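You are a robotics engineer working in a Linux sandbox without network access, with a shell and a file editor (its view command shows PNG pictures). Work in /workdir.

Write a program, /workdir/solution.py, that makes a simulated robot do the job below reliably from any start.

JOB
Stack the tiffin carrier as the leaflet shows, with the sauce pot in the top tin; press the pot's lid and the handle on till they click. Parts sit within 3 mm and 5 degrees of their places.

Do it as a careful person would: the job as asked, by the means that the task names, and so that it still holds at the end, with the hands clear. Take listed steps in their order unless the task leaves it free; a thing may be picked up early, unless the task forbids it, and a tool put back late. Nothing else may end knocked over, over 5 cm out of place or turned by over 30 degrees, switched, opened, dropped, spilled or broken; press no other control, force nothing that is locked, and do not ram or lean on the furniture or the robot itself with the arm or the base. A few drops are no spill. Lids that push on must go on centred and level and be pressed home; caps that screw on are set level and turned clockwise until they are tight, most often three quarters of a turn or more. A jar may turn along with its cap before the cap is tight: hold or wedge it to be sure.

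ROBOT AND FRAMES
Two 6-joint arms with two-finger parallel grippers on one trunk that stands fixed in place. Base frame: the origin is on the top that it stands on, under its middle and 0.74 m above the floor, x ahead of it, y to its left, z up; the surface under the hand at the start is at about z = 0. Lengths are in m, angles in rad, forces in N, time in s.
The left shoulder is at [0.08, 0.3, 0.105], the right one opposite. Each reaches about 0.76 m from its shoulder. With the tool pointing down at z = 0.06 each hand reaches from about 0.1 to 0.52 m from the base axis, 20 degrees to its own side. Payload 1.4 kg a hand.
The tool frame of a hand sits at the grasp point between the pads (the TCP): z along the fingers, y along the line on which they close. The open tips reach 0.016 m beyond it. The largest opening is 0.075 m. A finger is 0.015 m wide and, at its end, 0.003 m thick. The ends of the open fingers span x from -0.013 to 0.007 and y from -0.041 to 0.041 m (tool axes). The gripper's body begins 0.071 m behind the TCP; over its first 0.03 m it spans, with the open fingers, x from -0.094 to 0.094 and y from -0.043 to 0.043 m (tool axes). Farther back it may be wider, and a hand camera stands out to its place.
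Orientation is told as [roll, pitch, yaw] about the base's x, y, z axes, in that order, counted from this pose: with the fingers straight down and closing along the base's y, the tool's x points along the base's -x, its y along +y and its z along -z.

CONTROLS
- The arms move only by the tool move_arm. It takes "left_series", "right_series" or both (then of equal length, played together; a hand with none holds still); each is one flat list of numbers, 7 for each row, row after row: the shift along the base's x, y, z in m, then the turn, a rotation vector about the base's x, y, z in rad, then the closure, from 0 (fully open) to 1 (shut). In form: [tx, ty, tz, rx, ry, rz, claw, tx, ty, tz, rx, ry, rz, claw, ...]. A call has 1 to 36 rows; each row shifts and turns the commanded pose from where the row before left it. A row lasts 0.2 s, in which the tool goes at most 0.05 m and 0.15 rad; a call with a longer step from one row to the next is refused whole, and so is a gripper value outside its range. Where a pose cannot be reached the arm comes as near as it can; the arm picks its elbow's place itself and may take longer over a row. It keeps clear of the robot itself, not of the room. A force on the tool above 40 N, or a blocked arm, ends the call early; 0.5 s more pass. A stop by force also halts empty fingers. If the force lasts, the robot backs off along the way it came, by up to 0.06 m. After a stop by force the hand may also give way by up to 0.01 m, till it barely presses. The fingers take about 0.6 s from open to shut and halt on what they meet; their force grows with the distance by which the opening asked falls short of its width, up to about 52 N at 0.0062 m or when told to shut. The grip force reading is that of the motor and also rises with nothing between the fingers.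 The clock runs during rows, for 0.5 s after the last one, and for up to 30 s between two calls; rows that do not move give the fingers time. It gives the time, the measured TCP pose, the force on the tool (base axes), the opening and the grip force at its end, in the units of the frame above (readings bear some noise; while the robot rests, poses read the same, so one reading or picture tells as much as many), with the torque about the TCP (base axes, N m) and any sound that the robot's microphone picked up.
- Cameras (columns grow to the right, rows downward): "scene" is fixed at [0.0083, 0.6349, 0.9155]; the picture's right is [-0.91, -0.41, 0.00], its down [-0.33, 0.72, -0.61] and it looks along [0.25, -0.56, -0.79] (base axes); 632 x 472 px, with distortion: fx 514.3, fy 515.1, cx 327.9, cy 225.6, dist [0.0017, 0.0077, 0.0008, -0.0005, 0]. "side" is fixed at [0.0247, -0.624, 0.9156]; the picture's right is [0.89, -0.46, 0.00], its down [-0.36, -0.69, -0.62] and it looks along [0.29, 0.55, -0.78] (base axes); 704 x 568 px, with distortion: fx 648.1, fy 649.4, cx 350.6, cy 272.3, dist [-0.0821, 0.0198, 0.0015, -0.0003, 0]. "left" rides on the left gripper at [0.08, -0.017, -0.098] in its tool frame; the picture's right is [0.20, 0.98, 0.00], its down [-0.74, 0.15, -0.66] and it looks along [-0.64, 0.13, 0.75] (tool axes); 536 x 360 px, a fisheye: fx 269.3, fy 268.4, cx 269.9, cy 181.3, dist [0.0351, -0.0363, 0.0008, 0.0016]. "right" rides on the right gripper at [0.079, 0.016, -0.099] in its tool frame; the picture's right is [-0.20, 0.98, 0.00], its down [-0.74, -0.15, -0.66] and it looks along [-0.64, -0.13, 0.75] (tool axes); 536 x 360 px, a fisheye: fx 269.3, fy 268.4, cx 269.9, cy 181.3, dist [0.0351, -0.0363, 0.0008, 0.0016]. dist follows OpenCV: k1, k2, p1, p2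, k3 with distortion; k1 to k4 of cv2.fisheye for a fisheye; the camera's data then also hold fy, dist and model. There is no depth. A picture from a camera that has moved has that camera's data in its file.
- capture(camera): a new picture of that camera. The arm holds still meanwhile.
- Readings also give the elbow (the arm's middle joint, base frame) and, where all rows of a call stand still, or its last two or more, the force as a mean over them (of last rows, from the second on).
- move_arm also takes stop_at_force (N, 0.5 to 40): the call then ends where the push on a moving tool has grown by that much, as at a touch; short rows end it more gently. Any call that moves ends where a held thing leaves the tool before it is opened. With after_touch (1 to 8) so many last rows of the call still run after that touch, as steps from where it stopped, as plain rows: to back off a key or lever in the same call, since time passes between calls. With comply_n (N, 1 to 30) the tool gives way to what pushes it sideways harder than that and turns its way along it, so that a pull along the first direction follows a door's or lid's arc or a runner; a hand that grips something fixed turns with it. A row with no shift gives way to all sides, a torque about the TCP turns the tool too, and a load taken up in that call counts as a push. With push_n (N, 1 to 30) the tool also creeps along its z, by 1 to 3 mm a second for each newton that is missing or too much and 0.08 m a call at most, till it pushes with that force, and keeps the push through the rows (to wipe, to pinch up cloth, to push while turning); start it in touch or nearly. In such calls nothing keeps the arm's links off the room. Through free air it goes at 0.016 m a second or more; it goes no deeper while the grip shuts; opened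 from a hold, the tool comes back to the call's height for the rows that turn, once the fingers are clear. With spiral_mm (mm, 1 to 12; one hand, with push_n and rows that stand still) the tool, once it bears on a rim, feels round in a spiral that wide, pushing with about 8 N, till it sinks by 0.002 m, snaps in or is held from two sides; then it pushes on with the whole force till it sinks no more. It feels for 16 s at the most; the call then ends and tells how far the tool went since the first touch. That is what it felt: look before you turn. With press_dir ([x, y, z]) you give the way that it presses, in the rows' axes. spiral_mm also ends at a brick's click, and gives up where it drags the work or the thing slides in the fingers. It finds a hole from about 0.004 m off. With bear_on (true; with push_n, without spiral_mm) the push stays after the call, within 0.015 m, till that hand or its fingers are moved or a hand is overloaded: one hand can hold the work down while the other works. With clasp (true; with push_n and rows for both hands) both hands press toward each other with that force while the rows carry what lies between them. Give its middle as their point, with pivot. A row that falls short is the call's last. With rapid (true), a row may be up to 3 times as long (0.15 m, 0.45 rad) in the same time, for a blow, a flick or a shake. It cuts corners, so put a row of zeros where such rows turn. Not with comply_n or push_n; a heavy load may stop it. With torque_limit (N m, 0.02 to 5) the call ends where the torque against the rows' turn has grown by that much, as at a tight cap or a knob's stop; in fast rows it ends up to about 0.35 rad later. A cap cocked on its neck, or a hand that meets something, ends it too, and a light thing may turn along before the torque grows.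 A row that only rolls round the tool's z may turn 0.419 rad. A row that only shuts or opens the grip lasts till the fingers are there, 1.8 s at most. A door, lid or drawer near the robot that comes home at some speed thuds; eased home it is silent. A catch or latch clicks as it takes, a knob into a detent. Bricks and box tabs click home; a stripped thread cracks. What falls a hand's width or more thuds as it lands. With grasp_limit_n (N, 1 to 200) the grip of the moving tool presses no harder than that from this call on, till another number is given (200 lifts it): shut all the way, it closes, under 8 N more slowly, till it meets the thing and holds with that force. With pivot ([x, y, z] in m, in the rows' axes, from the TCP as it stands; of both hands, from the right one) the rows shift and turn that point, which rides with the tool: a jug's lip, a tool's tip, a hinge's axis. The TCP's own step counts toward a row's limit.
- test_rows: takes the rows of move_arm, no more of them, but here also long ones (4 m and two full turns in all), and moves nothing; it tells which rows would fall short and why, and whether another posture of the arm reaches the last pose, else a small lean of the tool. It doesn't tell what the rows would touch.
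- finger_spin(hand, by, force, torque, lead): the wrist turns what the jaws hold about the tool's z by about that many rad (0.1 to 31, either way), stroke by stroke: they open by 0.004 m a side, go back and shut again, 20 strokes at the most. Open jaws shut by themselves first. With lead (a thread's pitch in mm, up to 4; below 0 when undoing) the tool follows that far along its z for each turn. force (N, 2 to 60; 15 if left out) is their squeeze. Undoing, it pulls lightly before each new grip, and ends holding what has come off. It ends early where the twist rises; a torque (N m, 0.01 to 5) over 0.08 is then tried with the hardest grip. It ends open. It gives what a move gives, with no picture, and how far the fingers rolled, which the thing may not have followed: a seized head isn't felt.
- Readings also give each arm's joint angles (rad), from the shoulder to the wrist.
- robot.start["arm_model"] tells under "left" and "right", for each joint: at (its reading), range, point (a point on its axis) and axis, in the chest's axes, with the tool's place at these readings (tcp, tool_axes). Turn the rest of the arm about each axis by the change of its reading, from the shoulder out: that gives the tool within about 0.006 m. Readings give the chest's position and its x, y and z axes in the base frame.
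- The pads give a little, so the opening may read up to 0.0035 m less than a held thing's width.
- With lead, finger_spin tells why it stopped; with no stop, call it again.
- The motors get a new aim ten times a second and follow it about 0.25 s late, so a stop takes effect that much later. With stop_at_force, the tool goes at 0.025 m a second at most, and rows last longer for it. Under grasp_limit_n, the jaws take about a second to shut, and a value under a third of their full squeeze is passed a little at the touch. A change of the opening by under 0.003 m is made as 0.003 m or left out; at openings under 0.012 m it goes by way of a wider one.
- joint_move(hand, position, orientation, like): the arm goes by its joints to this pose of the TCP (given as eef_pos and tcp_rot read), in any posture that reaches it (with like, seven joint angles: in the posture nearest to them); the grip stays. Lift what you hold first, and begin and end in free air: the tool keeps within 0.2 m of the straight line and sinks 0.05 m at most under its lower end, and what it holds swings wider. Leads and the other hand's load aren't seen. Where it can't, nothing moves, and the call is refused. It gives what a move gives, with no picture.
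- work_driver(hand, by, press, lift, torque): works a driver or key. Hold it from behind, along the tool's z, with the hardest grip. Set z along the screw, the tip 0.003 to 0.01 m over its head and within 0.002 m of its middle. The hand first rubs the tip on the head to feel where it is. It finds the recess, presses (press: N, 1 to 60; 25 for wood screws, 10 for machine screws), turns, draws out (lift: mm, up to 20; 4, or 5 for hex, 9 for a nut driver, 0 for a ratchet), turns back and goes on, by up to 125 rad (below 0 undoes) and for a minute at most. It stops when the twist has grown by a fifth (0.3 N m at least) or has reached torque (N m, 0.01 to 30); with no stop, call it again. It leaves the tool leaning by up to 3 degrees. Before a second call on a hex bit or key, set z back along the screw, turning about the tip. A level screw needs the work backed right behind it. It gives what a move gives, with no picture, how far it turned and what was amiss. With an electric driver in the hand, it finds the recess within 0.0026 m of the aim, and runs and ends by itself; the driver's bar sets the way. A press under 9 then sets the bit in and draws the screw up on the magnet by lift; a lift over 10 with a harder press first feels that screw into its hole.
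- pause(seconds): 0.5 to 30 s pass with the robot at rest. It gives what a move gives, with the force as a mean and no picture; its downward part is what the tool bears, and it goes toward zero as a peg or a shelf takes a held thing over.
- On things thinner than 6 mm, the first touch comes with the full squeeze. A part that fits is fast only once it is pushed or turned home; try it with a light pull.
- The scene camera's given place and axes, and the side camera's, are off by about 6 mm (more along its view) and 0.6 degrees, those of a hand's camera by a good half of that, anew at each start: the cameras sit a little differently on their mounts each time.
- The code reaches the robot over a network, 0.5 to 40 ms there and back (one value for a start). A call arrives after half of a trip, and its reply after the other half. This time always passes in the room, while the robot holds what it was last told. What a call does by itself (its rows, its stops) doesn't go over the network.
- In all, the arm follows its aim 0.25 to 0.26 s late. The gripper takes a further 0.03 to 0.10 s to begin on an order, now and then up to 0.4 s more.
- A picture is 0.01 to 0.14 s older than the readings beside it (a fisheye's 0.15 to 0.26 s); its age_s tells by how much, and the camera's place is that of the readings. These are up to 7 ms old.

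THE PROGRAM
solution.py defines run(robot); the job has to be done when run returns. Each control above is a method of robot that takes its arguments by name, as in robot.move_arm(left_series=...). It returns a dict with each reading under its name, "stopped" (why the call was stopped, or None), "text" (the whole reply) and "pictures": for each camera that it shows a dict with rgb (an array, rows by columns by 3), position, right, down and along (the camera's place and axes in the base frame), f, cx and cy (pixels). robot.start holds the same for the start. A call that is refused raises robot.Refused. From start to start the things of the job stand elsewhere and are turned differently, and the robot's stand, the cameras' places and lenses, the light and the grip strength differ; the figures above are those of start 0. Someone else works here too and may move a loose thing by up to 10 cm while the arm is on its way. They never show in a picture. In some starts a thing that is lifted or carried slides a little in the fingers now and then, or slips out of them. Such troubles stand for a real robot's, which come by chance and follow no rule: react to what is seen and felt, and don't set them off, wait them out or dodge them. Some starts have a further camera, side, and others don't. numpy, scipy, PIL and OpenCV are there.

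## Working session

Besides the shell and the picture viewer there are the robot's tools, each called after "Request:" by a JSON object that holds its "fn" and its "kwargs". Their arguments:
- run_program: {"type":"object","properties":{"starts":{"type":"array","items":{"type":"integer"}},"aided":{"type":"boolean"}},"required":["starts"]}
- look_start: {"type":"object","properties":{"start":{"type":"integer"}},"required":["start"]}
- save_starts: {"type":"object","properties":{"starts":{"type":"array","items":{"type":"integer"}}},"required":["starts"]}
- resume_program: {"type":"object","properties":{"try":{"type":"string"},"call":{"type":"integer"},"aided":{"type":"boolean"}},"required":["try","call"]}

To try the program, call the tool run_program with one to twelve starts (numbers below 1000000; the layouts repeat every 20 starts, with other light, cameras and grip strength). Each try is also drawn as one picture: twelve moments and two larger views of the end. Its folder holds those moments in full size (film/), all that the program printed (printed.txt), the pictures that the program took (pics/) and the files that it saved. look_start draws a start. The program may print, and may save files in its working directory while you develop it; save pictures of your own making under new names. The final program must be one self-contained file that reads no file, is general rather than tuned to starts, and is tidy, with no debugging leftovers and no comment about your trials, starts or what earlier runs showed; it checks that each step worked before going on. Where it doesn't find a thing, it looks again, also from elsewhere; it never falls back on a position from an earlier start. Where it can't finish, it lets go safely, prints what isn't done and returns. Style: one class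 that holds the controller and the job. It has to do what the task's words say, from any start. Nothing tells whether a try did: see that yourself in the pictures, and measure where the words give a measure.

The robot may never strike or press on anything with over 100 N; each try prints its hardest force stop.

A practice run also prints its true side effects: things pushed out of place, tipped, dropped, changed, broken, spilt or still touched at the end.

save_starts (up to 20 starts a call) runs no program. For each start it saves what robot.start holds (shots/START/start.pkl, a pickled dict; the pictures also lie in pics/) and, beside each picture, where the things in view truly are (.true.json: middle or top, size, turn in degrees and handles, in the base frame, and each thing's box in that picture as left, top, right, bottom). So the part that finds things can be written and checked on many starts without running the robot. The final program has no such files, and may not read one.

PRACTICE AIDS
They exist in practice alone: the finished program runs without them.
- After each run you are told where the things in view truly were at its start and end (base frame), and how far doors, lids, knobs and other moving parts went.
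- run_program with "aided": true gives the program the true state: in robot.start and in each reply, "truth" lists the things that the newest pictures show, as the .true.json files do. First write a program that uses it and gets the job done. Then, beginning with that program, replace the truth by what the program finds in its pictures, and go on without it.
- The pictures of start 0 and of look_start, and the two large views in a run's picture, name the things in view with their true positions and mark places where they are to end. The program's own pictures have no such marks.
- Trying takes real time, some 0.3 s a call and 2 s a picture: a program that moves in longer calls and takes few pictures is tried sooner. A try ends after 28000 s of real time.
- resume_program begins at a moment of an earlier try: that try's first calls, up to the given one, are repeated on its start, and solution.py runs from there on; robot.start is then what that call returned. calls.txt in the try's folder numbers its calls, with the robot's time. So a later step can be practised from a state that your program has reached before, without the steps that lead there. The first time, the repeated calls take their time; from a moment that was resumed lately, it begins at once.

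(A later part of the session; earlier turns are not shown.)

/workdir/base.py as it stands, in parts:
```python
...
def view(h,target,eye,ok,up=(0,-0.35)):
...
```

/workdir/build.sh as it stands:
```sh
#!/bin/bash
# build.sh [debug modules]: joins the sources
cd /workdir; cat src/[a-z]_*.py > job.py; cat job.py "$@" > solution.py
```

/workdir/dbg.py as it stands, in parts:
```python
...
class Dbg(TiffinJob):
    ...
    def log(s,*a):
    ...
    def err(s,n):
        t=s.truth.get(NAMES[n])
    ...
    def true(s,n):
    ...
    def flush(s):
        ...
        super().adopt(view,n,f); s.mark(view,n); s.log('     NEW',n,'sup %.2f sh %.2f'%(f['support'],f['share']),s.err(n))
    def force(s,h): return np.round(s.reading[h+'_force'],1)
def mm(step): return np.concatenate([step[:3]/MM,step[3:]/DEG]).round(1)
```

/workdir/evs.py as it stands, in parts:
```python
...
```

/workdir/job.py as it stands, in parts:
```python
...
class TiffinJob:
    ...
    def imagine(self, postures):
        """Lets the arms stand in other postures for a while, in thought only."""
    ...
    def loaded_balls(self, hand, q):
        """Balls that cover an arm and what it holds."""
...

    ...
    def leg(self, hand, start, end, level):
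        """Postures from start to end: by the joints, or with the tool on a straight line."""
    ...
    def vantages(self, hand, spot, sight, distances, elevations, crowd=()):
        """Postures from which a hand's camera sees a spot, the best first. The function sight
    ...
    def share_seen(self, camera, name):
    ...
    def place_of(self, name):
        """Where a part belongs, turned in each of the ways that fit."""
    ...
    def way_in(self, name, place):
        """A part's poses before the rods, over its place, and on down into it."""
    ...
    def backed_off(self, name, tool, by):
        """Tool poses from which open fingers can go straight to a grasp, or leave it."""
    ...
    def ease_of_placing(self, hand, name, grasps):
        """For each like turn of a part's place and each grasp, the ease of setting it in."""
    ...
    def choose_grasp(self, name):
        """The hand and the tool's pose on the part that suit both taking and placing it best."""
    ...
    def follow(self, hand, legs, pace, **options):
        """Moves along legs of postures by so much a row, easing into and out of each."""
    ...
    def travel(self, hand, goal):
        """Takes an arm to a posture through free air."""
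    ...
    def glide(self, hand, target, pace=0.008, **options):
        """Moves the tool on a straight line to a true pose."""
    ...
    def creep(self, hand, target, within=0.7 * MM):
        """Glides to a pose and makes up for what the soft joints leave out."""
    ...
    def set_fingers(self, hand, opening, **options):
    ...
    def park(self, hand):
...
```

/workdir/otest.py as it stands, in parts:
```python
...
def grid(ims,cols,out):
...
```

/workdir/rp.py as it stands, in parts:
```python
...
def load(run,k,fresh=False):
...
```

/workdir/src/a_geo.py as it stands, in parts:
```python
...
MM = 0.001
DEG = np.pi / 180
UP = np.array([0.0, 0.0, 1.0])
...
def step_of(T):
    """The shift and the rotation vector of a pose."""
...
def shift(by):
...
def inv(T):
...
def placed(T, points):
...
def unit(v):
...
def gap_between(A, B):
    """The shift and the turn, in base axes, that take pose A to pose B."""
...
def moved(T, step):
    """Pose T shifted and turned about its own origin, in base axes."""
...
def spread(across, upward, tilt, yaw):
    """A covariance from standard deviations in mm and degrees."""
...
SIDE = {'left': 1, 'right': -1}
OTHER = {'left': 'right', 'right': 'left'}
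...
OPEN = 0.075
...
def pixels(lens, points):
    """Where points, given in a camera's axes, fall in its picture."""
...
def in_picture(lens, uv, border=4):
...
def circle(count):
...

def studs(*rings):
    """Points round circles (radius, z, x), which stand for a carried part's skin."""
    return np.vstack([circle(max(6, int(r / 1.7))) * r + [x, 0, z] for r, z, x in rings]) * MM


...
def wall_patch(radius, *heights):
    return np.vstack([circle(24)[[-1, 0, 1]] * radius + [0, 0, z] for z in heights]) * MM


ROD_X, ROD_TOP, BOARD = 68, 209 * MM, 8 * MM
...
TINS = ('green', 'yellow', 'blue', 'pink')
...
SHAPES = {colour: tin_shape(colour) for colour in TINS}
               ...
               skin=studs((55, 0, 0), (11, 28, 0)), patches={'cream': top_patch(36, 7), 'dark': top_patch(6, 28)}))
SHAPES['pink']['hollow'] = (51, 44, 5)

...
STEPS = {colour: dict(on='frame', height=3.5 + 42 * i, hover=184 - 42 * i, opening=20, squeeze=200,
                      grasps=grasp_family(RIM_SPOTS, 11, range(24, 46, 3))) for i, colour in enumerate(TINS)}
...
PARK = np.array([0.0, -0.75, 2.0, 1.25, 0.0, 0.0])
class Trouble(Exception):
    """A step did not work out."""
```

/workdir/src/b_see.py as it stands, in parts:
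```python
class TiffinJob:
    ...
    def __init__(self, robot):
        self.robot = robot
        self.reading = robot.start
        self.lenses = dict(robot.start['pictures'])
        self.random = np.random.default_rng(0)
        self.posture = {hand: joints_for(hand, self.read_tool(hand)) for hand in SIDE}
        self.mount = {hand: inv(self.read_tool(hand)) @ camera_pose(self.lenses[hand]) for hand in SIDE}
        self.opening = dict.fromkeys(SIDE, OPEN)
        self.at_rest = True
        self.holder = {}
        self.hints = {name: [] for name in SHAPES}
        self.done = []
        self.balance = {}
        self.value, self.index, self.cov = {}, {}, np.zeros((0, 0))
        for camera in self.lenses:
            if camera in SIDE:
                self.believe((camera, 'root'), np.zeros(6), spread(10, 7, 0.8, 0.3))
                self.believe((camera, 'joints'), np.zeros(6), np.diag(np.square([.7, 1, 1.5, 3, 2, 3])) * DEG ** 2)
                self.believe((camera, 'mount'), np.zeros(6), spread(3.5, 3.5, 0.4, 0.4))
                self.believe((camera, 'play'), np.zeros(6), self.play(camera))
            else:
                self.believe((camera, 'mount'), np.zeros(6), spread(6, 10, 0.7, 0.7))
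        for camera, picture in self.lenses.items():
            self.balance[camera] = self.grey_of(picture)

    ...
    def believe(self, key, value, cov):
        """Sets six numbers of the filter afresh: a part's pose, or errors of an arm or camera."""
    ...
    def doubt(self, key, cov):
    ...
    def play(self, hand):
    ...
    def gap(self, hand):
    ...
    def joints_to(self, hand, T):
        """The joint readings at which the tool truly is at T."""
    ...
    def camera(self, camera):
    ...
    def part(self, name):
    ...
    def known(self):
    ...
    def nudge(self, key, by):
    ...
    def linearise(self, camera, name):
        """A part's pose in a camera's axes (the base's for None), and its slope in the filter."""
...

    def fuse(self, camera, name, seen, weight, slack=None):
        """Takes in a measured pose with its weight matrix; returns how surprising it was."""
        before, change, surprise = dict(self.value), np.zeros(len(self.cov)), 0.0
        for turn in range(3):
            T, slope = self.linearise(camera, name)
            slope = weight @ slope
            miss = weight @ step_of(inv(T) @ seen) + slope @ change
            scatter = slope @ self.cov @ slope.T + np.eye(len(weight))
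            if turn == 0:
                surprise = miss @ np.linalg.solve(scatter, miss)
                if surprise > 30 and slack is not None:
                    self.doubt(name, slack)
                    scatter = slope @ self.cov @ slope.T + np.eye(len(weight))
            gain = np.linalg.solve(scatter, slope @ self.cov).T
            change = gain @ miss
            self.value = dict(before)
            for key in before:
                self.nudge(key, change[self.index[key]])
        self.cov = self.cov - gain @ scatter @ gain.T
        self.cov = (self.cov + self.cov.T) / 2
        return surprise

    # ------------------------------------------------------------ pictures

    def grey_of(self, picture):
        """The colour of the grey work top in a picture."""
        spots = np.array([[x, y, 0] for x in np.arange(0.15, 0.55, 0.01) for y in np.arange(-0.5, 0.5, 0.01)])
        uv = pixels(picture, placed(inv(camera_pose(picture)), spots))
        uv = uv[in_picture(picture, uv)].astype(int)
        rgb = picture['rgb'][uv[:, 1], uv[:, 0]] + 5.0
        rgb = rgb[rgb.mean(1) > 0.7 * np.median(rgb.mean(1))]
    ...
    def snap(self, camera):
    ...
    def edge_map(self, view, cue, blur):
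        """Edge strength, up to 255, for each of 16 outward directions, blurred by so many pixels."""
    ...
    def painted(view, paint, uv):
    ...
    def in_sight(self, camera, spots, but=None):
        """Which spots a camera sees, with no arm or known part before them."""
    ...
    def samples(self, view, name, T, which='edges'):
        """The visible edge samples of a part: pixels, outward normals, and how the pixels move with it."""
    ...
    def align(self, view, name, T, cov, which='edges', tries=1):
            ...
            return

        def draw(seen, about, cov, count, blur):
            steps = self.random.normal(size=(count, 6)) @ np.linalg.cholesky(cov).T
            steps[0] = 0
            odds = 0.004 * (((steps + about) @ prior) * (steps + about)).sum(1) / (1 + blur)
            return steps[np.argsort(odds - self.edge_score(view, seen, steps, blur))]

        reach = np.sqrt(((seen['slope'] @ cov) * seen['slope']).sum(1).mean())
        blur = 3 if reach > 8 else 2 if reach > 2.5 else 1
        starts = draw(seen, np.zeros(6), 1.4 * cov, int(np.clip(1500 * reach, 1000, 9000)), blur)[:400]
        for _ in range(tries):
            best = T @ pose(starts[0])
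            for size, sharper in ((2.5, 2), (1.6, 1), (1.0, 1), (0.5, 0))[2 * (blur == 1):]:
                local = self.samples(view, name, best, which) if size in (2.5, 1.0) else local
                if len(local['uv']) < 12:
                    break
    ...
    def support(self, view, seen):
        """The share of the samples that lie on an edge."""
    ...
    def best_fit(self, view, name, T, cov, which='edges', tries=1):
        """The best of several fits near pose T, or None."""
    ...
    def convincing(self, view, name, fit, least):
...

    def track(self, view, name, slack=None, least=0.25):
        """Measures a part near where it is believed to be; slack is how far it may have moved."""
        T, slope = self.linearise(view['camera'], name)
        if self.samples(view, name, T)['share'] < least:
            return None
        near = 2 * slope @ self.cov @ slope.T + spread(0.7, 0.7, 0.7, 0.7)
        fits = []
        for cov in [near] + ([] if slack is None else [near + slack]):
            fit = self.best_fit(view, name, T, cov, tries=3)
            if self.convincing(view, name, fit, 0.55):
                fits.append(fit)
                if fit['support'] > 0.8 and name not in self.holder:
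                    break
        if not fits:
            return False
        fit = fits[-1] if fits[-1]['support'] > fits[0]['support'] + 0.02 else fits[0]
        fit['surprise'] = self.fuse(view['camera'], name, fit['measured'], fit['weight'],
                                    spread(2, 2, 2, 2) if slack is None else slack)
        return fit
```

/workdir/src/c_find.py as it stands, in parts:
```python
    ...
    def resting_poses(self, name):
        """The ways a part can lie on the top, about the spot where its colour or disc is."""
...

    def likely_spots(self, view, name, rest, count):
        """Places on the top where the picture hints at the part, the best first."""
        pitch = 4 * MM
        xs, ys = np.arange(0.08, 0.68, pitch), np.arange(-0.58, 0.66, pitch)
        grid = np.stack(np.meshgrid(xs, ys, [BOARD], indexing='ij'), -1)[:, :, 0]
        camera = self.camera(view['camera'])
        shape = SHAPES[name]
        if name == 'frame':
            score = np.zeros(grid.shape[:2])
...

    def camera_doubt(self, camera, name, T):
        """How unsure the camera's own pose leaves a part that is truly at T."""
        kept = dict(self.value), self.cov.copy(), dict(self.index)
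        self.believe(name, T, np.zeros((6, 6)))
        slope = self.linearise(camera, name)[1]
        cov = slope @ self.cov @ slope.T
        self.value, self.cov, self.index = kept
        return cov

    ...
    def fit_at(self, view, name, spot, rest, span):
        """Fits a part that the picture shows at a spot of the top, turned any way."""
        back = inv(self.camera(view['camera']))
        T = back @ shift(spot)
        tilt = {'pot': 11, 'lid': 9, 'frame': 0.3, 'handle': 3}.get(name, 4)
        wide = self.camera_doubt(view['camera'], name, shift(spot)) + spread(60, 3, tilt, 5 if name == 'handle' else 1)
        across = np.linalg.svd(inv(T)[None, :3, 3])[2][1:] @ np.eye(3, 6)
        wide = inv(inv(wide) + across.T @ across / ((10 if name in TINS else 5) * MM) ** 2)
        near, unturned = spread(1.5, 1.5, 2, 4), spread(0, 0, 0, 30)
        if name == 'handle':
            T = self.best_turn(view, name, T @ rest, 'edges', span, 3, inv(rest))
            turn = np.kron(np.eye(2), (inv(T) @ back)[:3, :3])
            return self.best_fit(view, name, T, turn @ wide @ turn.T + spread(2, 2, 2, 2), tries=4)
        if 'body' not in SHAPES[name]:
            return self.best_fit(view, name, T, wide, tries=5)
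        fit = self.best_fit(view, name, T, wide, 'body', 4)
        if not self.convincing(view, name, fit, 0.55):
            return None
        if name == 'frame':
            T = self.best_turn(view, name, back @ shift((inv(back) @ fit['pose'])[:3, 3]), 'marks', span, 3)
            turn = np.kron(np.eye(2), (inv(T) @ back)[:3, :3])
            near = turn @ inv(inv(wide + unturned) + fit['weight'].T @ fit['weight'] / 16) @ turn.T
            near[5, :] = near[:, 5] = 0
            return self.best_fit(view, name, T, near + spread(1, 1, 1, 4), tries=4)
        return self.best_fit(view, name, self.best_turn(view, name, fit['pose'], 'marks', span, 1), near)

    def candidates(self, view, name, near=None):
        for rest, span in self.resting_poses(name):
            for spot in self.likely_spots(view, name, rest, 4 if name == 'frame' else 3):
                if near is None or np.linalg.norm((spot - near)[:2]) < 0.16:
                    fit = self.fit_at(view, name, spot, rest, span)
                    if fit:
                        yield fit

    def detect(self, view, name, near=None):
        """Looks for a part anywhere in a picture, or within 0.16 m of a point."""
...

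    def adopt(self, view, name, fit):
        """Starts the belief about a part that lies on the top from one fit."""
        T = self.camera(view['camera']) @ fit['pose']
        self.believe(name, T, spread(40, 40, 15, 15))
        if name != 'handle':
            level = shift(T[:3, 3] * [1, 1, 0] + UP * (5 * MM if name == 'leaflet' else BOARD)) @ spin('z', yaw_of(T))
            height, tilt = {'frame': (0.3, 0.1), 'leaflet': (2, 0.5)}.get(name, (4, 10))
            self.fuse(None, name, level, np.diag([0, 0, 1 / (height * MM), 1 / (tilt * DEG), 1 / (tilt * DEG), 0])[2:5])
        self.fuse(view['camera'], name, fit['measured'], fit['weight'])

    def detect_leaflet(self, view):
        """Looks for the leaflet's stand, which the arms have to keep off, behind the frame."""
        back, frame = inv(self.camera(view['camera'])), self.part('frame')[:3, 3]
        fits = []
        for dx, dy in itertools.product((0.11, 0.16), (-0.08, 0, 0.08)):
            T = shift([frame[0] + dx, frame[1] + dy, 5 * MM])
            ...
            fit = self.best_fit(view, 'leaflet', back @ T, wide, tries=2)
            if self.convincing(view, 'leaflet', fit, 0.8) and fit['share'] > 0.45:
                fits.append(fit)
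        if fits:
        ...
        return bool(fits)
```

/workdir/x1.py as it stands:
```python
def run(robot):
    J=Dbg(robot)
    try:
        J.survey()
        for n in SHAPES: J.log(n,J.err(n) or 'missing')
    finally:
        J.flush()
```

```bash
cd /workdir && cat > t.py <<'E'
from rp import *
R=pickle.load(open('ev.pkl','rb')); ims=[]
for run,k,n in [(23,4,'cover'),(46,4,'cover'),(68,4,'cover'),(90,6,'cover'),(159,9,'blue'),(90,9,'blue'),(46,4,'pink'),(90,8,'lid'),(113,9,'frame'),(14,3,'frame'),(46,3,'frame'),(68,7,'frame')]:
    J,v=load('runs/008_start%d'%run,k,True); r=[r for r in R if r['run'].endswith('t%d'%run) and r['k']==k and r['n']==n][0]
    print(run,k,n,[('%.2f'%c['sup'],c['col'],np.round(c['e'],2).tolist()) for c in r['C']])
    im=v['rgb'].copy(); back=inv(J.camera(v['camera']))
    for sp in J.likely_spots(v,n,np.eye(4),4): cv2.circle(im,tuple(pixels(v,placed(back,sp[None]))[0].astype(int).tolist()),3,(255,0,255),-1)
    if n!='frame':
        uv=np.stack(np.meshgrid(np.arange(536),np.arange(360)),-1).astype(float); m=J.painted(v,next(iter(SHAPES[n]['patches'])),uv); im[m&(uv.sum(-1)%2==0)]=(0,255,0)
    ims.append(cv2.resize(im,(480,322)))
grid(ims,4,'v/a.png')
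E
python3 t.py
```

```text
23 4 cover [('0.05', False, [0.71, 0.0, 2.73]), ('0.15', False, [0.79, 0.0, 2.65]), ('0.10', False, [0.72, 0.0, 4.66])]
46 4 cover [('0.00', True, [0.94, 0.0, 0.62]), ('0.07', True, [0.91, 0.0, 5.03]), ('0.03', True, [0.86, 0.0, 5.29])]
68 4 cover [('0.08', False, [0.84, 0.0, 0.81]), ('0.02', False, [0.79, 0.0, 0.38]), ('0.00', False, [0.83, 0.0, 1.28])]
90 6 cover [('0.84', False, [0.5, 0.0, 8.08]), ('0.84', False, [0.5, 0.0, 8.08]), ('0.48', False, [0.55, 0.0, 2.36])]
159 9 blue []
90 9 blue []
46 4 pink []
90 8 lid [('0.62', False, [0.09, 0.0, 17.82])]
113 9 frame [('0.52', True, [0.18, 49.24, 1.69]), ('0.58', True, [0.18, 6.68, 2.91]), ('0.46', True, [0.18, 12.35, 2.24]), ('0.36', True, [0.17, 63.75, 3.86])]
14 3 frame [('0.56', True, [0.22, 31.22, 1.34]), ('0.54', True, [0.17, 55.25, 3.22]), ('0.51', True, [0.26, 28.78, 6.12])]
46 3 frame [('0.41', True, [0.14, 34.79, 2.06]), ('0.47', True, [0.26, 35.29, 7.05]), ('0.30', True, [0.33, 86.39, 0.98])]
68 7 frame [('0.41', True, [0.22, 61.54, 0.89])]
```

View /workdir/v/a.png

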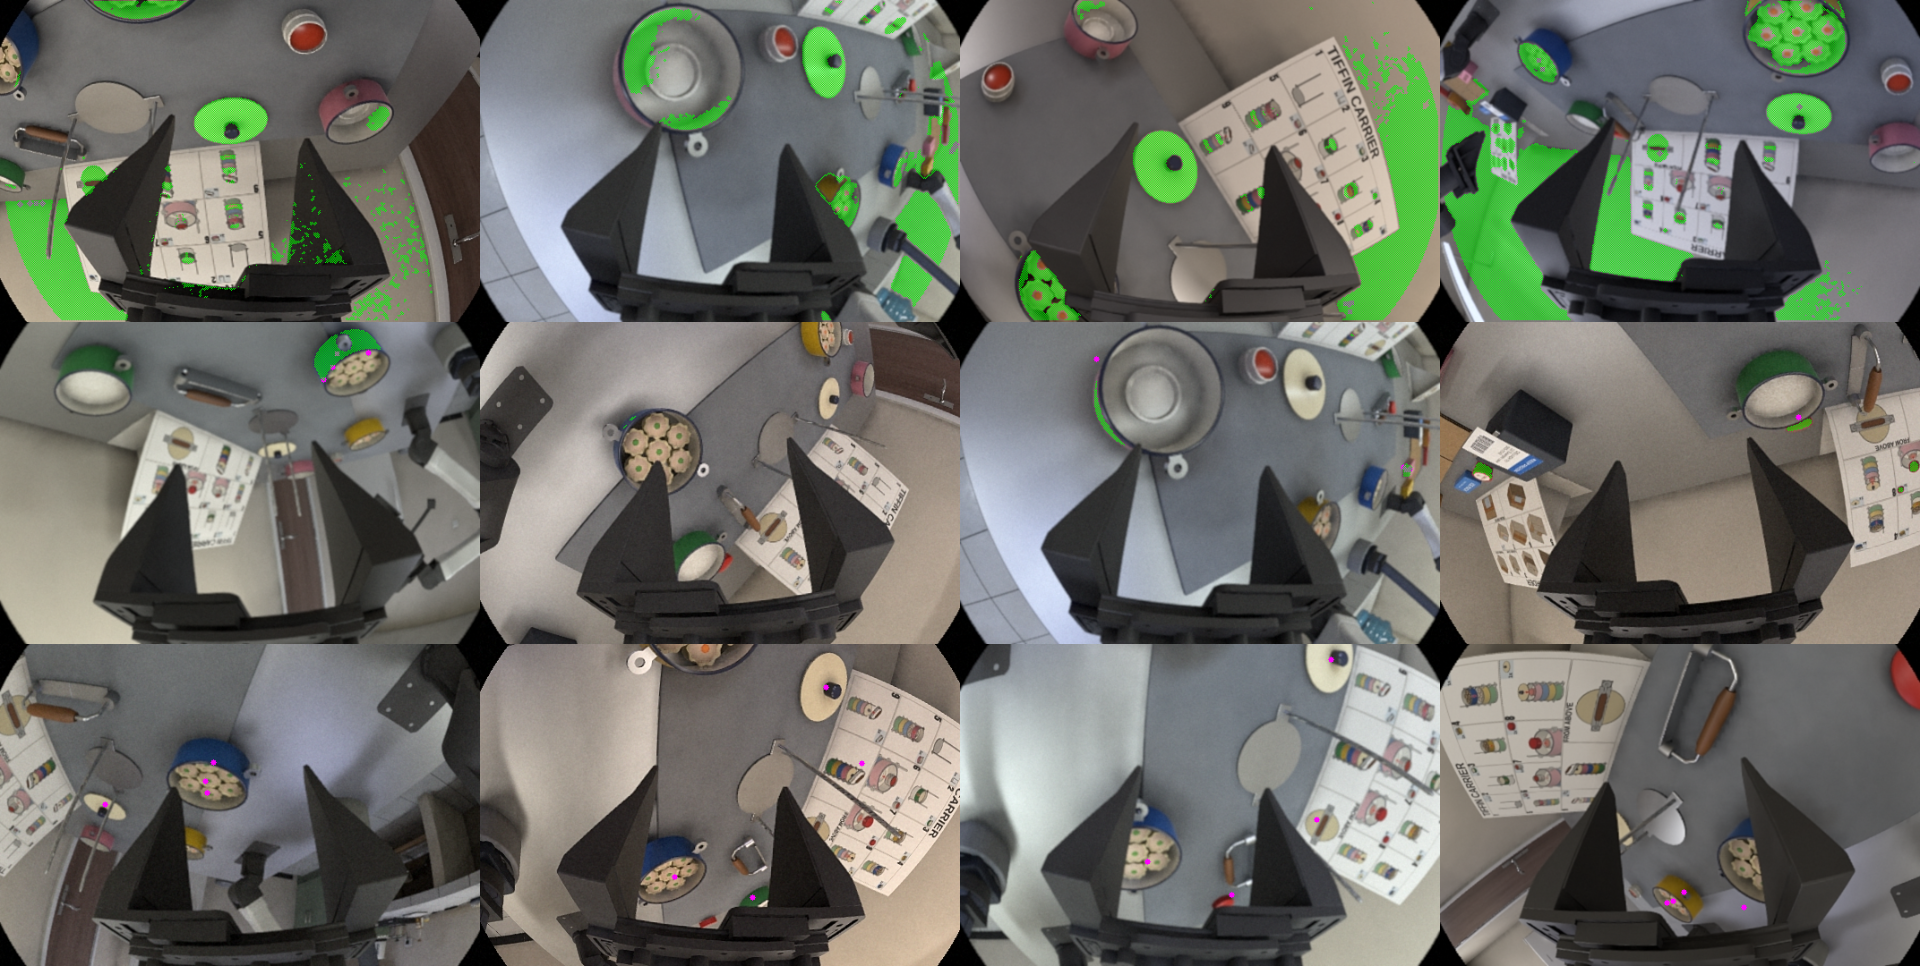

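```bash
cd /workdir && python3 - <<'E'
s=open('src/c_find.py').read()
a=s.index("    def likely_spots"); b=s.index("    def camera_doubt")
s=s[:a]+'''    def ring_score(self, view, middles, radii, cue):
        """For each middle, the mean edge strength along level circles round it."""
        back, score = inv(self.camera(view['camera'])).astype(np.float32), np.zeros(len(middles))
        for out, radius in zip(circle(24), itertools.cycle(radii)):
            uv, ahead = [pixels(view, placed(back, (middles + radius * MM * out + way).astype(np.float32)))
                         for way in (0, MM * np.cross(UP, out))]
            way = np.round(np.arctan2(*(ahead - uv).T[::-1]) * 8 / np.pi).astype(int) + 4
            inside = in_picture(view, uv)
            u, v = np.where(inside[:, None], uv + 0.5, 0).astype(int).T
            score += inside * self.edge_map(view, cue, 2)[way % 16, v, u]
        return score / 24 / 255

    def likely_spots(self, view, name, rest, count):
        """Places on the top where the picture hints at the part, the best first."""
        pitch, camera = 4 * MM, self.camera(view['camera'])
        xs, ys = np.arange(0.08, 0.68, pitch), np.arange(-0.58, 0.66, pitch)
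        grid = np.stack(np.meshgrid(xs, ys, [BOARD], indexing='ij'), -1)[:, :, 0]
        if name == 'frame':
            score = in_picture(view, pixels(view, placed(inv(camera), grid))) * 1.0
        else:
            paint, patch = next(iter(SHAPES[name]['patches'].items()))
            middle = placed(rest, patch).mean(0)
            spots = grid + unit((camera[:3, 3] - grid) * [1, 1, 0]) * middle[0] + middle[2] * UP
            hits = self.painted(view, paint, pixels(view, placed(inv(camera), spots)))
            score = cv2.GaussianBlur(hits.astype(np.float32), (0, 0), {'pot': 8, 'lid': 12, 'handle': 12}.get(name, 20) * MM / pitch)
            score[score < 0.1] = 0
        for other in self.known():
            if other not in (name, 'leaflet', 'frame') and other not in self.holder:
                keep_off = 0.05 if other in TINS + ('cover',) else 0.02
                score[np.linalg.norm((grid - self.part(other)[:3, 3])[..., :2], axis=2) < keep_off] = 0
        if view['camera'] in SIDE:
            score[np.linalg.norm(grid - camera[:3, 3], axis=2) > 0.62] = 0
        middles, least = grid[score > 0], 0.1
        if name == 'frame':
            score[score > 0] = (self.ring_score(view, middles + 3 * MM * UP, [56], 'any')
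                                - 1.5 * self.ring_score(view, middles + 3 * MM * UP, [38, 18, 30], 'any'))
            least = 0.03
        elif name in TINS + ('cover',):
            ring = (6, 55, 'cream') if name == 'cover' else (43, 55.4, 'dark on ' + name)
            score[score > 0] = score[score > 0] ** 0.3 * self.ring_score(view, middles + ring[0] * MM * UP, ring[1:2], ring[2])
            least = 0.04
        found = []
        while len(found) < count and score.max() > least:
            found.append(grid[np.unravel_index(score.argmax(), score.shape)])
            score[np.linalg.norm(grid - found[-1], axis=2) < 0.03] = 0
        return found

'''+s[b:]
s=s.replace("((10 if name in TINS else 5) * MM)","((7 if name in TINS else 5) * MM)")
open('src/c_find.py','w').write(s)
E
./build.sh dbg.py x1.py; export OMP_NUM_THREADS=1; time python3 ev.py 'runs/008_*' frame,green,yellow,blue,pink,cover && python3 evs.py
```

```text
frame time 1.0 good views: 0 71 72 73 75 76 77 78 78 78 79 79 82 82 84 84 85 85 85 85 86 86 88 89
    missed [('113', 3)]
    wrong 159/6 s0.81 sh0.5 m0.84 d0.42 e0.01 y62 t1 | 136/4 s0.75 sh0.5 m0.55 d0.39 e0.18 y33 t1 | 113/3 s0.74 sh0.6 m0.80 d0.37 e0.01 y14 t4 | 23/4 s0.69 sh0.7 m0.58 d0.41 e0.37 y4 t3 | 159/4 s0.67 sh0.5 m0.64 d0.36 e0.18 y52 t3 | 68/6 s0.66 sh0.8 m0.64 d0.40 e0.17 y55 t4
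green time 0.3 good views: 70 73 75 76 77 78 79 81 81 84 85
    missed []
    wrong 23/4 s0.77 sh0.4 m0.51 d0.71 e0.04 y11 t7 | 90/9 s0.76 sh0.4 m0.44 d0.46 e0.02 y59 t4 | 90/9 s0.74 sh0.4 m0.46 d0.46 e0.02 y59 t3
yellow time 0.3 good views: 0 78 79 80 80
    missed [('90', 6)]
    wrong 
blue time 0.5 good views: 0 0 71 75 77 77 79 82 88 88
    missed [('159', 9), ('90', 9)]
    wrong 46/4 s0.76 sh0.7 m0.41 d0.69 e0.09 y2 t2 | 46/4 s0.76 sh0.7 m0.41 d0.69 e0.09 y2 t3 | 68/10 s0.68 sh0.4 m0.14 d0.42 e0.01 y46 t3 | 68/10 s0.67 sh0.5 m0.12 d0.42 e0.01 y37 t4 | 68/10 s0.65 sh0.4 m0.03 d0.42 e0.01 y43 t3
pink time 0.2 good views: 80 81 83 84 85 87 88 88 91
    missed []
    wrong 113/6 s0.70 sh0.5 m0.17 d0.52 e0.02 y31 t2
cover time 0.4 good views: 0 94 96 97 97 97 97 97 97 98 98 98 98 98 98
    missed [('46', 4)]
    wrong 113/6 s0.92 sh0.5 m1.00 d0.29 e0.22 y0 t10 | 113/3 s0.84 sh0.9 m1.00 d0.33 e0.35 y0 t2 | 113/3 s0.83 sh0.9 m1.00 d0.33 e0.35 y0 t2 | 68/6 s0.83 sh0.4 m1.00 d0.24 e0.22 y0 t2 | 90/5 s0.83 sh0.6 m1.00 d0.49 e0.50 y0 t7 | 14/3 s0.83 sh0.5 m1.00 d0.37 e0.38 y0 t4
real	1m13.814s
user	2m17.649s
sys	0m1.221s
```

```bash
cd /workdir && python3 - <<'E'
s=open('src/a_geo.py').read()
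s=s.replace("circle(24)[[-1, 0, 1]] * radius","circle(24)[[-3, -2, -1, 0, 1, 2, 3]] * radius")
s=s.replace("SHAPES['pink']['hollow']","""# The share of its outline that has to lie on edges for a part to count as found.
PROOF = dict(dict.fromkeys(TINS, 0.68), cover=0.88, lid=0.83, pot=0.7, handle=0.62, frame=0.72, leaflet=0.8)
SHAPES['pink']['hollow']""")
open('src/a_geo.py','w').write(s)

s=open('src/b_see.py').read()
a=s.index("    def fuse("); b=s.index("    # ------------------------------------------------------------ pictures")
s=s[:a]+'''    def surprise(self, camera, name, seen, weight):
        """How badly a measured pose, with its weight matrix, agrees with what is believed."""
        T, slope = self.linearise(camera, name)
        miss = weight @ step_of(inv(T) @ seen)
        return miss @ np.linalg.solve(weight @ slope @ self.cov @ slope.T @ weight.T + np.eye(len(weight)), miss)

    def fuse(self, camera, name, seen, weight):
        """Takes in a measured pose of a part with its weight matrix."""
        before, change = dict(self.value), np.zeros(len(self.cov))
        for _ in range(2):
            T, slope = self.linearise(camera, name)
            slope = weight @ slope
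            scatter = slope @ self.cov @ slope.T + np.eye(len(weight))
            gain = np.linalg.solve(scatter, slope @ self.cov).T
            change = gain @ (weight @ step_of(inv(T) @ seen) + slope @ change)
            self.value = dict(before)
            for key in before:
                self.nudge(key, change[self.index[key]])
        self.cov = self.cov - gain @ scatter @ gain.T
        self.cov = (self.cov + self.cov.T) / 2

'''+s[b:]
a=s.index("    def track(")
s=s[:a]+'''    def proven(self, view, name, fit):
        """Whether a fit is good enough to stand without anything known before."""
        if not self.convincing(view, name, fit, PROOF[name]) or fit['share'] < 0.6:
            return False
        if 'marks' in SHAPES[name] and self.support(view, self.samples(view, name, fit['pose'], 'marks')) < 0.4:
            return False
        return name == 'leaflet' or np.linalg.norm(fit['pose'][:3, 3]) < 0.46

    def track(self, view, name, slack):
        """Measures a part near where it is believed to be; slack is how far it may have moved.
        Gives the fit, False if the part is not there, or None if the picture cannot tell."""
        camera = view['camera']
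        T, slope = self.linearise(camera, name)
        seen = self.samples(view, name, T)
        if seen['share'] < 0.25 or seen['weights'].sum() < 14 or np.linalg.norm(T[:3, 3]) > 0.52:
            return None
        near = 2 * slope @ self.cov @ slope.T + spread(0.7, 0.7, 0.7, 0.7)
        unsure = name not in self.holder and reach_of(seen, near) > 7
        fits = []
        for cov in (near, near + slack):
            fit = self.best_fit(view, name, T, cov, tries=3)
            if self.proven(view, name, fit) if unsure else self.convincing(view, name, fit, PROOF[name] - 0.16):
                fits.append(fit)
                if fit['support'] > PROOF[name] and name not in self.holder:
                    break
        if not fits:
            return False if seen['share'] > 0.45 and not unsure else None
        fit = fits[-1] if fits[-1]['support'] > fits[0]['support'] + 0.02 else fits[0]
        measure = camera, name, fit['measured'], fit['weight']
        fit['surprise'] = self.surprise(*measure)
        if fit['surprise'] > 25:
            if fit['support'] < PROOF[name] - 0.08 or unsure:
                return None
            self.doubt((camera, 'play'), self.play(camera))
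            self.doubt(name, slack)
            if self.surprise(*measure) > 20:
                self.doubt(name, 10 * slack)
        self.fuse(*measure)
        return fit
'''
s=s.replace("reach = np.sqrt(((seen['slope'] @ cov) * seen['slope']).sum(1).mean())","reach = reach_of(seen, cov)")
s=s.replace("        self.hints = {name: [] for name in SHAPES}\n","        self.hints = {name: [] for name in SHAPES}\n        self.misses = dict.fromkeys(SHAPES, 0)\n")
open('src/b_see.py','w').write(s)
s=open('src/a_geo.py').read()
s=s.replace("def studs(",'''def reach_of(seen, cov):
    """By how many pixels edge samples may be off, when their part's pose is as unsure as cov."""
    return np.sqrt(((seen['slope'] @ cov) * seen['slope']).sum(1).mean())


def studs(''')
open('src/a_geo.py','w').write(s)

s=open('src/c_find.py').read()
a=s.index("    def candidates"); b=s.index("    def adopt")
s=s[:a]+'''    def detect(self, view, name):
        """Looks for a part anywhere on the top; where the picture only hints at it, that is noted."""
        eye, fits = self.camera(view['camera'])[:3, 3], []
        for rest, span in self.resting_poses(name):
            spots = self.likely_spots(view, name, rest, 3)
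            self.hints[name] += spots[:2]
            for spot in spots:
                if np.linalg.norm(spot - eye) < 0.5:
                    fits.append(self.fit_at(view, name, spot, rest, span))
                    if self.proven(view, name, fits[-1]):
                        break
        fits = [fit for fit in fits if self.proven(view, name, fit)]
        if not fits:
            return None
        fit = max(fits, key=lambda f: f['support'])
        self.adopt(view, name, fit)
        return fit

'''+s[b:]
s=s.replace("        if view['camera'] in SIDE:\n            score[np.linalg.norm(grid - camera[:3, 3], axis=2) > 0.62] = 0\n","        if view['camera'] in SIDE:\n            score[np.linalg.norm(grid - camera[:3, 3], axis=2) > 0.7] = 0\n")
s=s.replace("if self.convincing(view, 'leaflet', fit, 0.8) and fit['share'] > 0.45:","if self.proven(view, 'leaflet', fit):")
s=s.replace("        self.fuse(view['camera'], name, fit['measured'], fit['weight'])\n","        self.fuse(view['camera'], name, fit['measured'], fit['weight'] * (0.1 if name == 'leaflet' else 1))\n        self.hints[name], self.misses[name] = [], 0\n")
open('src/c_find.py','w').write(s)

s=open('dbg.py').read()
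s=s.replace("def force(s,h)","""def find(s,n,*a,**k): s.log('FIND',n); return super().find(n,*a,**k)
    def route(s,h,g,l):
        t=time.process_time(); r=super().route(h,g,l); s.log('route',h,len(r),'%.1fs'%(time.process_time()-t)); return r
    def force(s,h)""")
open('dbg.py','w').write(s)
E
cat > src/f_look.py <<'E'

    # ------------------------------------------------------------ looking

    def look(self, camera, names):
        """Takes a picture and measures these parts in it, the nearest first; gives view and fits."""
        view, fits = self.snap(camera), {}
        eye = self.camera(camera)[:3, 3]
        names = [name for name in names if name in self.value and name != 'leaflet' and camera in SIDE]
        for name in sorted(names, key=lambda n: np.linalg.norm(self.part(n)[:3, 3] - eye) + 0.1 * (n in ('frame', 'handle'))):
            slack = spread(4, 4, 5, 5) if name in self.holder else spread(3, 0.2, 0.1, 3) if name == 'frame' else spread(4, 2, 3, 4)
            fits[name] = self.track(view, name, slack)
        return view, fits

    def scan(self, camera, wanted=None):
        """Measures all known parts in a new picture and looks for those that are missing."""
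        view, fits = self.look(camera, self.known())
        for name in PROOF:
            lost = fits.get(name) is False or (name == wanted and not fits.get(name))
            if fits.get(name):
                self.misses[name] = 0
            elif name == 'leaflet':
                fits[name] = name in self.value or ('frame' in self.value and self.detect_leaflet(view))
            elif (lost or name not in self.value) and name not in self.holder and name not in self.done:
                self.misses[name] += lost
                fits[name] = self.detect(view, name)
                if self.misses[name] > 1 and not (name == 'frame' and self.done):
                    self.value.pop(name, None)
        return fits

    def go_and_see(self, hand, spot, sight, distances, elevations, crowd=()):
        """Takes a hand's camera to the best vantage on a spot that it can get to."""
        if self.opening[hand] != OPEN:
            self.set_fingers(hand, OPEN)
        for posture in self.vantages(hand, spot, sight, distances, elevations, crowd)[:3]:
            with contextlib.suppress(Trouble):
                self.travel(hand, posture)
                return
        raise Trouble(f'the {hand} camera finds no vantage')

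    def overlook(self, hand, spot, radius, wanted=None):
        """Looks at the ground round a spot from a new side."""
        ring = np.vstack([spot + UP * height + circle(12) * radius * share for share, height in ((0.4, 0.03), (1, 0), (1, 0.05))])
        if wanted in ('frame', 'leaflet'):
            ring = np.vstack([ring, ring + UP * 0.2])
        last = self.camera(hand)[:3, 3]

        def sight():
            return self.in_sight(hand, ring, wanted).mean() - 0.5 * (np.linalg.norm(self.camera(hand)[:3, 3] - last) < 0.07)

        self.park(OTHER[hand])
        self.go_and_see(hand, ring.mean(0), sight, (0.14 + radius, 0.24 + radius), (35, 62))
        return self.scan(hand, wanted)

    def spot_to_try(self, name):
        """Where to look for a part: where it was, where pictures hinted at it, or anywhere."""
        if name in self.value:
            return self.part(name)[:3, 3], 0.08
        if name == 'leaflet':
            return self.part('frame')[:3, 3] + [0.2, 0, 0], 0.22
        taken = [self.part(other)[:3, 3] for other in self.known() if other != 'leaflet']
        hints = np.array([h for h in self.hints[name] if all(np.linalg.norm(h - t) > 0.04 for t in taken)])
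        if not len(hints):
            return np.array([self.random.uniform(0.22, 0.5), self.random.uniform(-0.42, 0.5), 0]), 0.15
        close = np.linalg.norm(hints[:, None] - hints, axis=2) < 0.06
        close = close[close.sum(1).argmax()]
        self.hints[name] = list(hints[~close])
        return hints[close].mean(0), 0.1

    def find(self, name):
        """Gets a good look at a part, searching for it if need be."""
        for attempt in range(16):
            if attempt % 4 == 2:
                self.scan_from_afar()
                if name == 'leaflet' and name in self.value:
                    return
            spot, radius = self.spot_to_try(name)
            hand = 'left' if spot[1] > 0.15 * (attempt > 0) * (-1) ** attempt else 'right'
            with contextlib.suppress(Trouble):
                if self.overlook(hand, spot, radius, name).get(name):
                    return
        raise Trouble(f'the {name} part is not to be found')

    def scan_from_afar(self):
        for hand in SIDE:
            self.park(hand)
        for camera in self.lenses:
            if camera not in SIDE:
                self.scan(camera)

    def survey(self):
        """Draws the arms back and finds all the parts."""
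        for hand in SIDE:
            self.follow(hand, [self.leg(hand, self.posture[hand], PARK, False)], 0.025)
        self.scan_from_afar()
        for hand in SIDE:
            for x, y in ((0.42, 0.33), (0.34, 0.08)):
                with contextlib.suppress(Trouble):
                    self.overlook(hand, np.array([x, y * SIDE[hand], 0]), 0.15)
        for name in ('frame', 'leaflet', *STEPS):
            if name not in self.value:
                self.find(name)
E
cat > x1.py <<'E'
def take(J,name):
    J.find(name)
    ease,hand,grasp=J.choose_grasp(name); J.log('GRASP',name,hand,'%.2f'%ease,'lean',np.arccos(-grasp[2,2])/DEG)
    J.park(OTHER[hand]); J.set_fingers(hand,STEPS[name]['opening']*MM)
    J.travel(hand,J.joints_to(hand,J.backed_off(name,J.part(name)@grasp,0.045)))
    for by in (0.045,0.022):
        J.creep(hand,J.backed_off(name,J.part(name)@grasp,by),2*MM); J.look(hand,[name])
    J.creep(hand,J.backed_off(name,J.part(name)@grasp,0.022),1*MM)
    J.creep(hand,J.part(name)@grasp,1*MM); J.look(hand,[name]); J.log('before close',mm(step_of(inv(J.tool(hand))@J.part(name)@grasp)),J.force(hand),J.true(name))
    J.set_fingers(hand,0,grasp_limit_n=STEPS[name]['squeeze']); J.log('gap',J.gap(hand),J.reading[hand+'_finger_force'],J.force(hand))
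    J.believe(name,inv(J.tool(hand))@J.part(name),spread(2,2,3,3)); J.holder[name]=hand
    J.look(hand,[name]); J.log('in hand',mm(step_of(J.value[name]@grasp)),J.true(name))
    J.glide(hand,shift(UP*0.05)@J.tool(hand)); J.doubt(name,spread(2,2,3,3)); J.look(hand,[name]); J.log('lifted',mm(step_of(J.value[name]@grasp)),J.true(name),J.force(hand),J.gap(hand))
    return hand,grasp
def miss(J,name,T): return mm(gap_between(J.part(name),T))
def bring(J,hand,name):
    obs=OTHER[hand]; k=J.ease_of_placing(hand,name,inv(J.value[name])[None]); J.log('ease',k.max()); k=k[:,0].argmax()
    way=lambda: J.way_in(name,J.place_of(name)[k]); tool=lambda T: T@inv(J.value[name])
    Q=J.joints_to(hand,tool(way())); crowd=list(J.loaded_balls(hand,Q))
    def sight():
        with J.imagine({hand:Q[1]}): a=J.share_seen(obs,name),J.share_seen(obs,STEPS[name]['on'])
        with J.imagine({hand:Q[-1]}): b=J.share_seen(obs,name)
        return a[0]+0.6*a[1]+0.5*b
    J.go_and_see(obs,way()[1][:3,3]+UP*0.01,sight,(0.17,0.27),(10,60),crowd)
    J.look(obs,['frame',*J.done[-2:]])
    J.travel(hand,J.joints_to(hand,tool(way()[0])))
    def both(tag,T):
        J.look(obs,['frame',name,*J.done[-1:]]); J.look(hand,['frame',name,*J.done[-1:]]); J.log(tag,miss(J,name,T()),J.force(hand),J.true(name),J.true('frame'))
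    J.creep(hand,tool(way()[0]),2*MM); both('gate',lambda:way()[0])
    J.creep(hand,tool(way()[0]),2*MM)
    for i in range(3):
        J.creep(hand,tool(way()[1]),0.6*MM); both('hover',lambda:way()[1])
    return k,both,tool
def run(robot):
    J=Dbg(robot)
    try:
        J.survey()
        for n in SHAPES: J.log(n,J.err(n) or 'missing')
        for name in TINS[:2]:
            hand,grasp=take(J,name)
            k,both,tool=bring(J,hand,name)
            top=STEPS[name]['hover']
            for h in [top-5,top-11,top-20,top-60,40,8,2,-2,-5]:
                T=lambda: shift(UP*h*MM)@J.place_of(name)[k]
                J.glide(hand,tool(T()),stop_at_force=12); both('down %d'%h,T)
            T=J.part(name); J.set_fingers(hand,0.016); del J.holder[name]; J.believe(name,T,spread(2,2,3,3)); J.done.append(name)
            J.glide(hand,J.backed_off(name,J.tool(hand),0.025)); both('released',lambda:J.place_of(name)[k])
            J.park(hand)
    finally:
        J.flush()
E
./build.sh dbg.py x1.py
```

```text
(no output)
```

Request:
{"fn": "run_program", "kwargs": {"starts": [0,159], "aided": true}}

```text
start 0: the program crashed; ended at 115 s after 64 calls; force stops 0; side effects: tiffin green is still touched; picture: runs/009_start0/film.png
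truly, at the start (base frame, m): green tiffin tin middle [0.45, -0.392, 0.031], turned 4.0 degrees; yellow tiffin tin middle [0.196, 0.04, 0.031], turned 124.0 degrees; blue tiffin tin middle [0.214, -0.206, 0.031], turned 107.0 degrees; pink tiffin tin middle [0.494, 0.386, 0.03], turned -26.0 degrees; white sauce pot middle [0.314, 0.426, 0.02], turned 136.0 degrees; cream tiffin cover middle [0.42, 0.165, 0.022], turned -90.0 degrees; red pot lid middle [0.405, -0.259, 0.016], turned 136.0 degrees; tiffin handle middle [0.403, -0.16, 0.037], turned 0.0 degrees; tiffin frame middle [0.355, 0.0, 0.113], turned -90.0 degrees; grey drying board middle [0.335, 0.0, 0.004], turned -90.0 degrees; tiffin carrier leaflet middle [0.587, 0.0, 0.133], turned -90.0 degrees; label feeder middle [0.271, -0.65, 0.038], turned -90.0 degrees; delivery label middle [0.245, -0.65, 0.075], turned -90.0 degrees
truly, at the end (base frame, m): green tiffin tin middle [0.441, -0.389, 0.066], turned 5.0 degrees; yellow tiffin tin middle [0.196, 0.04, 0.031], turned 124.0 degrees; blue tiffin tin middle [0.214, -0.206, 0.031], turned 107.0 degrees; pink tiffin tin middle [0.494, 0.386, 0.03], turned -26.0 degrees; white sauce pot middle [0.314, 0.426, 0.02], turned 136.0 degrees; cream tiffin cover middle [0.42, 0.165, 0.022], turned -90.0 degrees; red pot lid middle [0.405, -0.259, 0.016], turned 136.0 degrees; tiffin handle middle [0.403, -0.16, 0.037], turned 0.0 degrees; tiffin frame middle [0.355, 0.0, 0.113], turned -90.0 degrees; grey drying board middle [0.335, 0.0, 0.004], turned -90.0 degrees; tiffin carrier leaflet middle [0.587, 0.0, 0.133], turned -90.0 degrees; label feeder middle [0.271, -0.65, 0.038], turned -90.0 degrees; delivery label middle [0.245, -0.65, 0.075], turned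 -90.0 degrees
Traceback (most recent call last):
  File "solution.py", line 1469, in run
    k,both,tool=bring(J,hand,name)
                ~~~~~^^^^^^^^^^^^^
  File "solution.py", line 1454, in bring
    J.travel(hand,J.joints_to(hand,tool(way()[0])))
    ~~~~~~~~^^^^^^^^^^^^^^^^^^^^^^^^^^^^^^^^^^^^^^^
  File "solution.py", line 1243, in travel
    self.follow(hand, self.route(hand, goal, loaded), 0.016 if loaded else 0.025)
                      ~~~~~~~~~~^^^^^^^^^^^^^^^^^^^^
  File "solution.py", line 1426, in route
    t=time.process_time(); r=super().route(h,g,l); s.log('route',h,len(r),'%.1fs'%(time.process_time()-t)); return r
                             ~~~~~~~~~~~~~^^^^^^^
  File "solution.py", line 1110, in route
    raise Trouble(f'the {hand} arm finds no clear way')
<run_path>.Trouble: the right arm finds no clear way

start 159: the program crashed; ended at 98 s after 38 calls; force stops 0; side effects: none; picture: runs/009_start159/film.png
truly, at the start (base frame, m): green tiffin tin middle [0.507, -0.254, 0.031], turned -4.0 degrees; yellow tiffin tin middle [0.219, 0.296, 0.029], turned 157.0 degrees; blue tiffin tin middle [0.212, -0.039, 0.028], turned 94.0 degrees; pink tiffin tin middle [0.478, 0.494, 0.031], turned 142.0 degrees; white sauce pot middle [0.331, 0.482, 0.022], turned 141.0 degrees; cream tiffin cover middle [0.47, 0.265, 0.022], turned -90.0 degrees; red pot lid middle [0.342, -0.314, 0.016], turned -3.0 degrees; tiffin handle middle [0.423, -0.088, 0.019], turned 111.0 degrees; tiffin frame middle [0.405, 0.1, 0.113], turned -90.0 degrees; grey drying board middle [0.385, 0.1, 0.004], turned -90.0 degrees; label feeder middle [0.321, -0.55, 0.038], turned -90.0 degrees; delivery label middle [0.295, -0.55, 0.075], turned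 -90.0 degrees; tiffin carrier leaflet middle [0.637, 0.1, 0.133], turned -90.0 degrees; prawn dumpling pack middle [0.125, -0.565, 0.02], turned -87.0 degrees; idler roller middle [0.395, 0.392, -0.315], turned 0.0 degrees; drive roller middle [0.465, 0.381, -0.315], turned 0.0 degrees
truly, at the end (base frame, m): green tiffin tin middle [0.507, -0.254, 0.031], turned -4.0 degrees; yellow tiffin tin middle [0.219, 0.296, 0.029], turned 157.0 degrees; blue tiffin tin middle [0.212, -0.039, 0.028], turned 94.0 degrees; pink tiffin tin middle [0.478, 0.494, 0.031], turned 142.0 degrees; white sauce pot middle [0.331, 0.482, 0.022], turned 141.0 degrees; cream tiffin cover middle [0.47, 0.265, 0.022], turned -90.0 degrees; red pot lid middle [0.342, -0.314, 0.016], turned -3.0 degrees; tiffin handle middle [0.423, -0.088, 0.019], turned 111.0 degrees; delivery label middle [0.295, -0.55, 0.075], turned -90.0 degrees; tiffin frame middle [0.405, 0.1, 0.113], turned -90.0 degrees; grey drying board middle [0.385, 0.1, 0.004], turned -90.0 degrees; label feeder middle [0.321, -0.55, 0.038], turned -90.0 degrees; prawn dumpling pack middle [0.125, -0.565, 0.02], turned -87.0 degrees; chicken dumpling pack middle [0.025, -0.565, 0.02], turned -87.0 degrees
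truly, parts that move: brown carton left top flap turns from 90 (shut) to 0 (open) degrees: 0 at the start, 0 to 0 on the way, 0 at the end; brown carton left wall turns from 90 (shut) to 0 (open) degrees: 2 at the start, 2 to 2 on the way, 2 at the end
Traceback (most recent call last):
  File "solution.py", line 1465, in run
    J.survey()
    ~~~~~~~~^^
  File "solution.py", line 1372, in survey
    self.find(name)
    ~~~~~~~~~^^^^^^
  File "solution.py", line 1424, in find
    def find(s,n,*a,**k): s.log('FIND',n); return super().find(n,*a,**k)
                                                  ~~~~~~~~~~~~^^^^^^^^^^
  File "solution.py", line 1344, in find
    self.scan_from_afar()
    ~~~~~~~~~~~~~~~~~~~^^
  File "solution.py", line 1356, in scan_from_afar
    self.park(hand)
    ~~~~~~~~~^^^^^^
  File "solution.py", line 1271, in park
    self.travel(hand, PARK)
    ~~~~~~~~~~~^^^^^^^^^^^^
  File "solution.py", line 1243, in travel
    self.follow(hand, self.route(hand, goal, loaded), 0.016 if loaded else 0.025)
                      ~~~~~~~~~~^^^^^^^^^^^^^^^^^^^^
  File "solution.py", line 1426, in route
    t=time.process_time(); r=super().route(h,g,l); s.log('route',h,len(r),'%.1fs'%(time.process_time()-t)); return r
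                             ~~~~~~~~~~~~~^^^^^^^
  File "solution.py", line 1110, in route
    raise Trouble(f'the {hand} arm finds no clear way')
<run_path>.Trouble: the left arm finds no clear way
```

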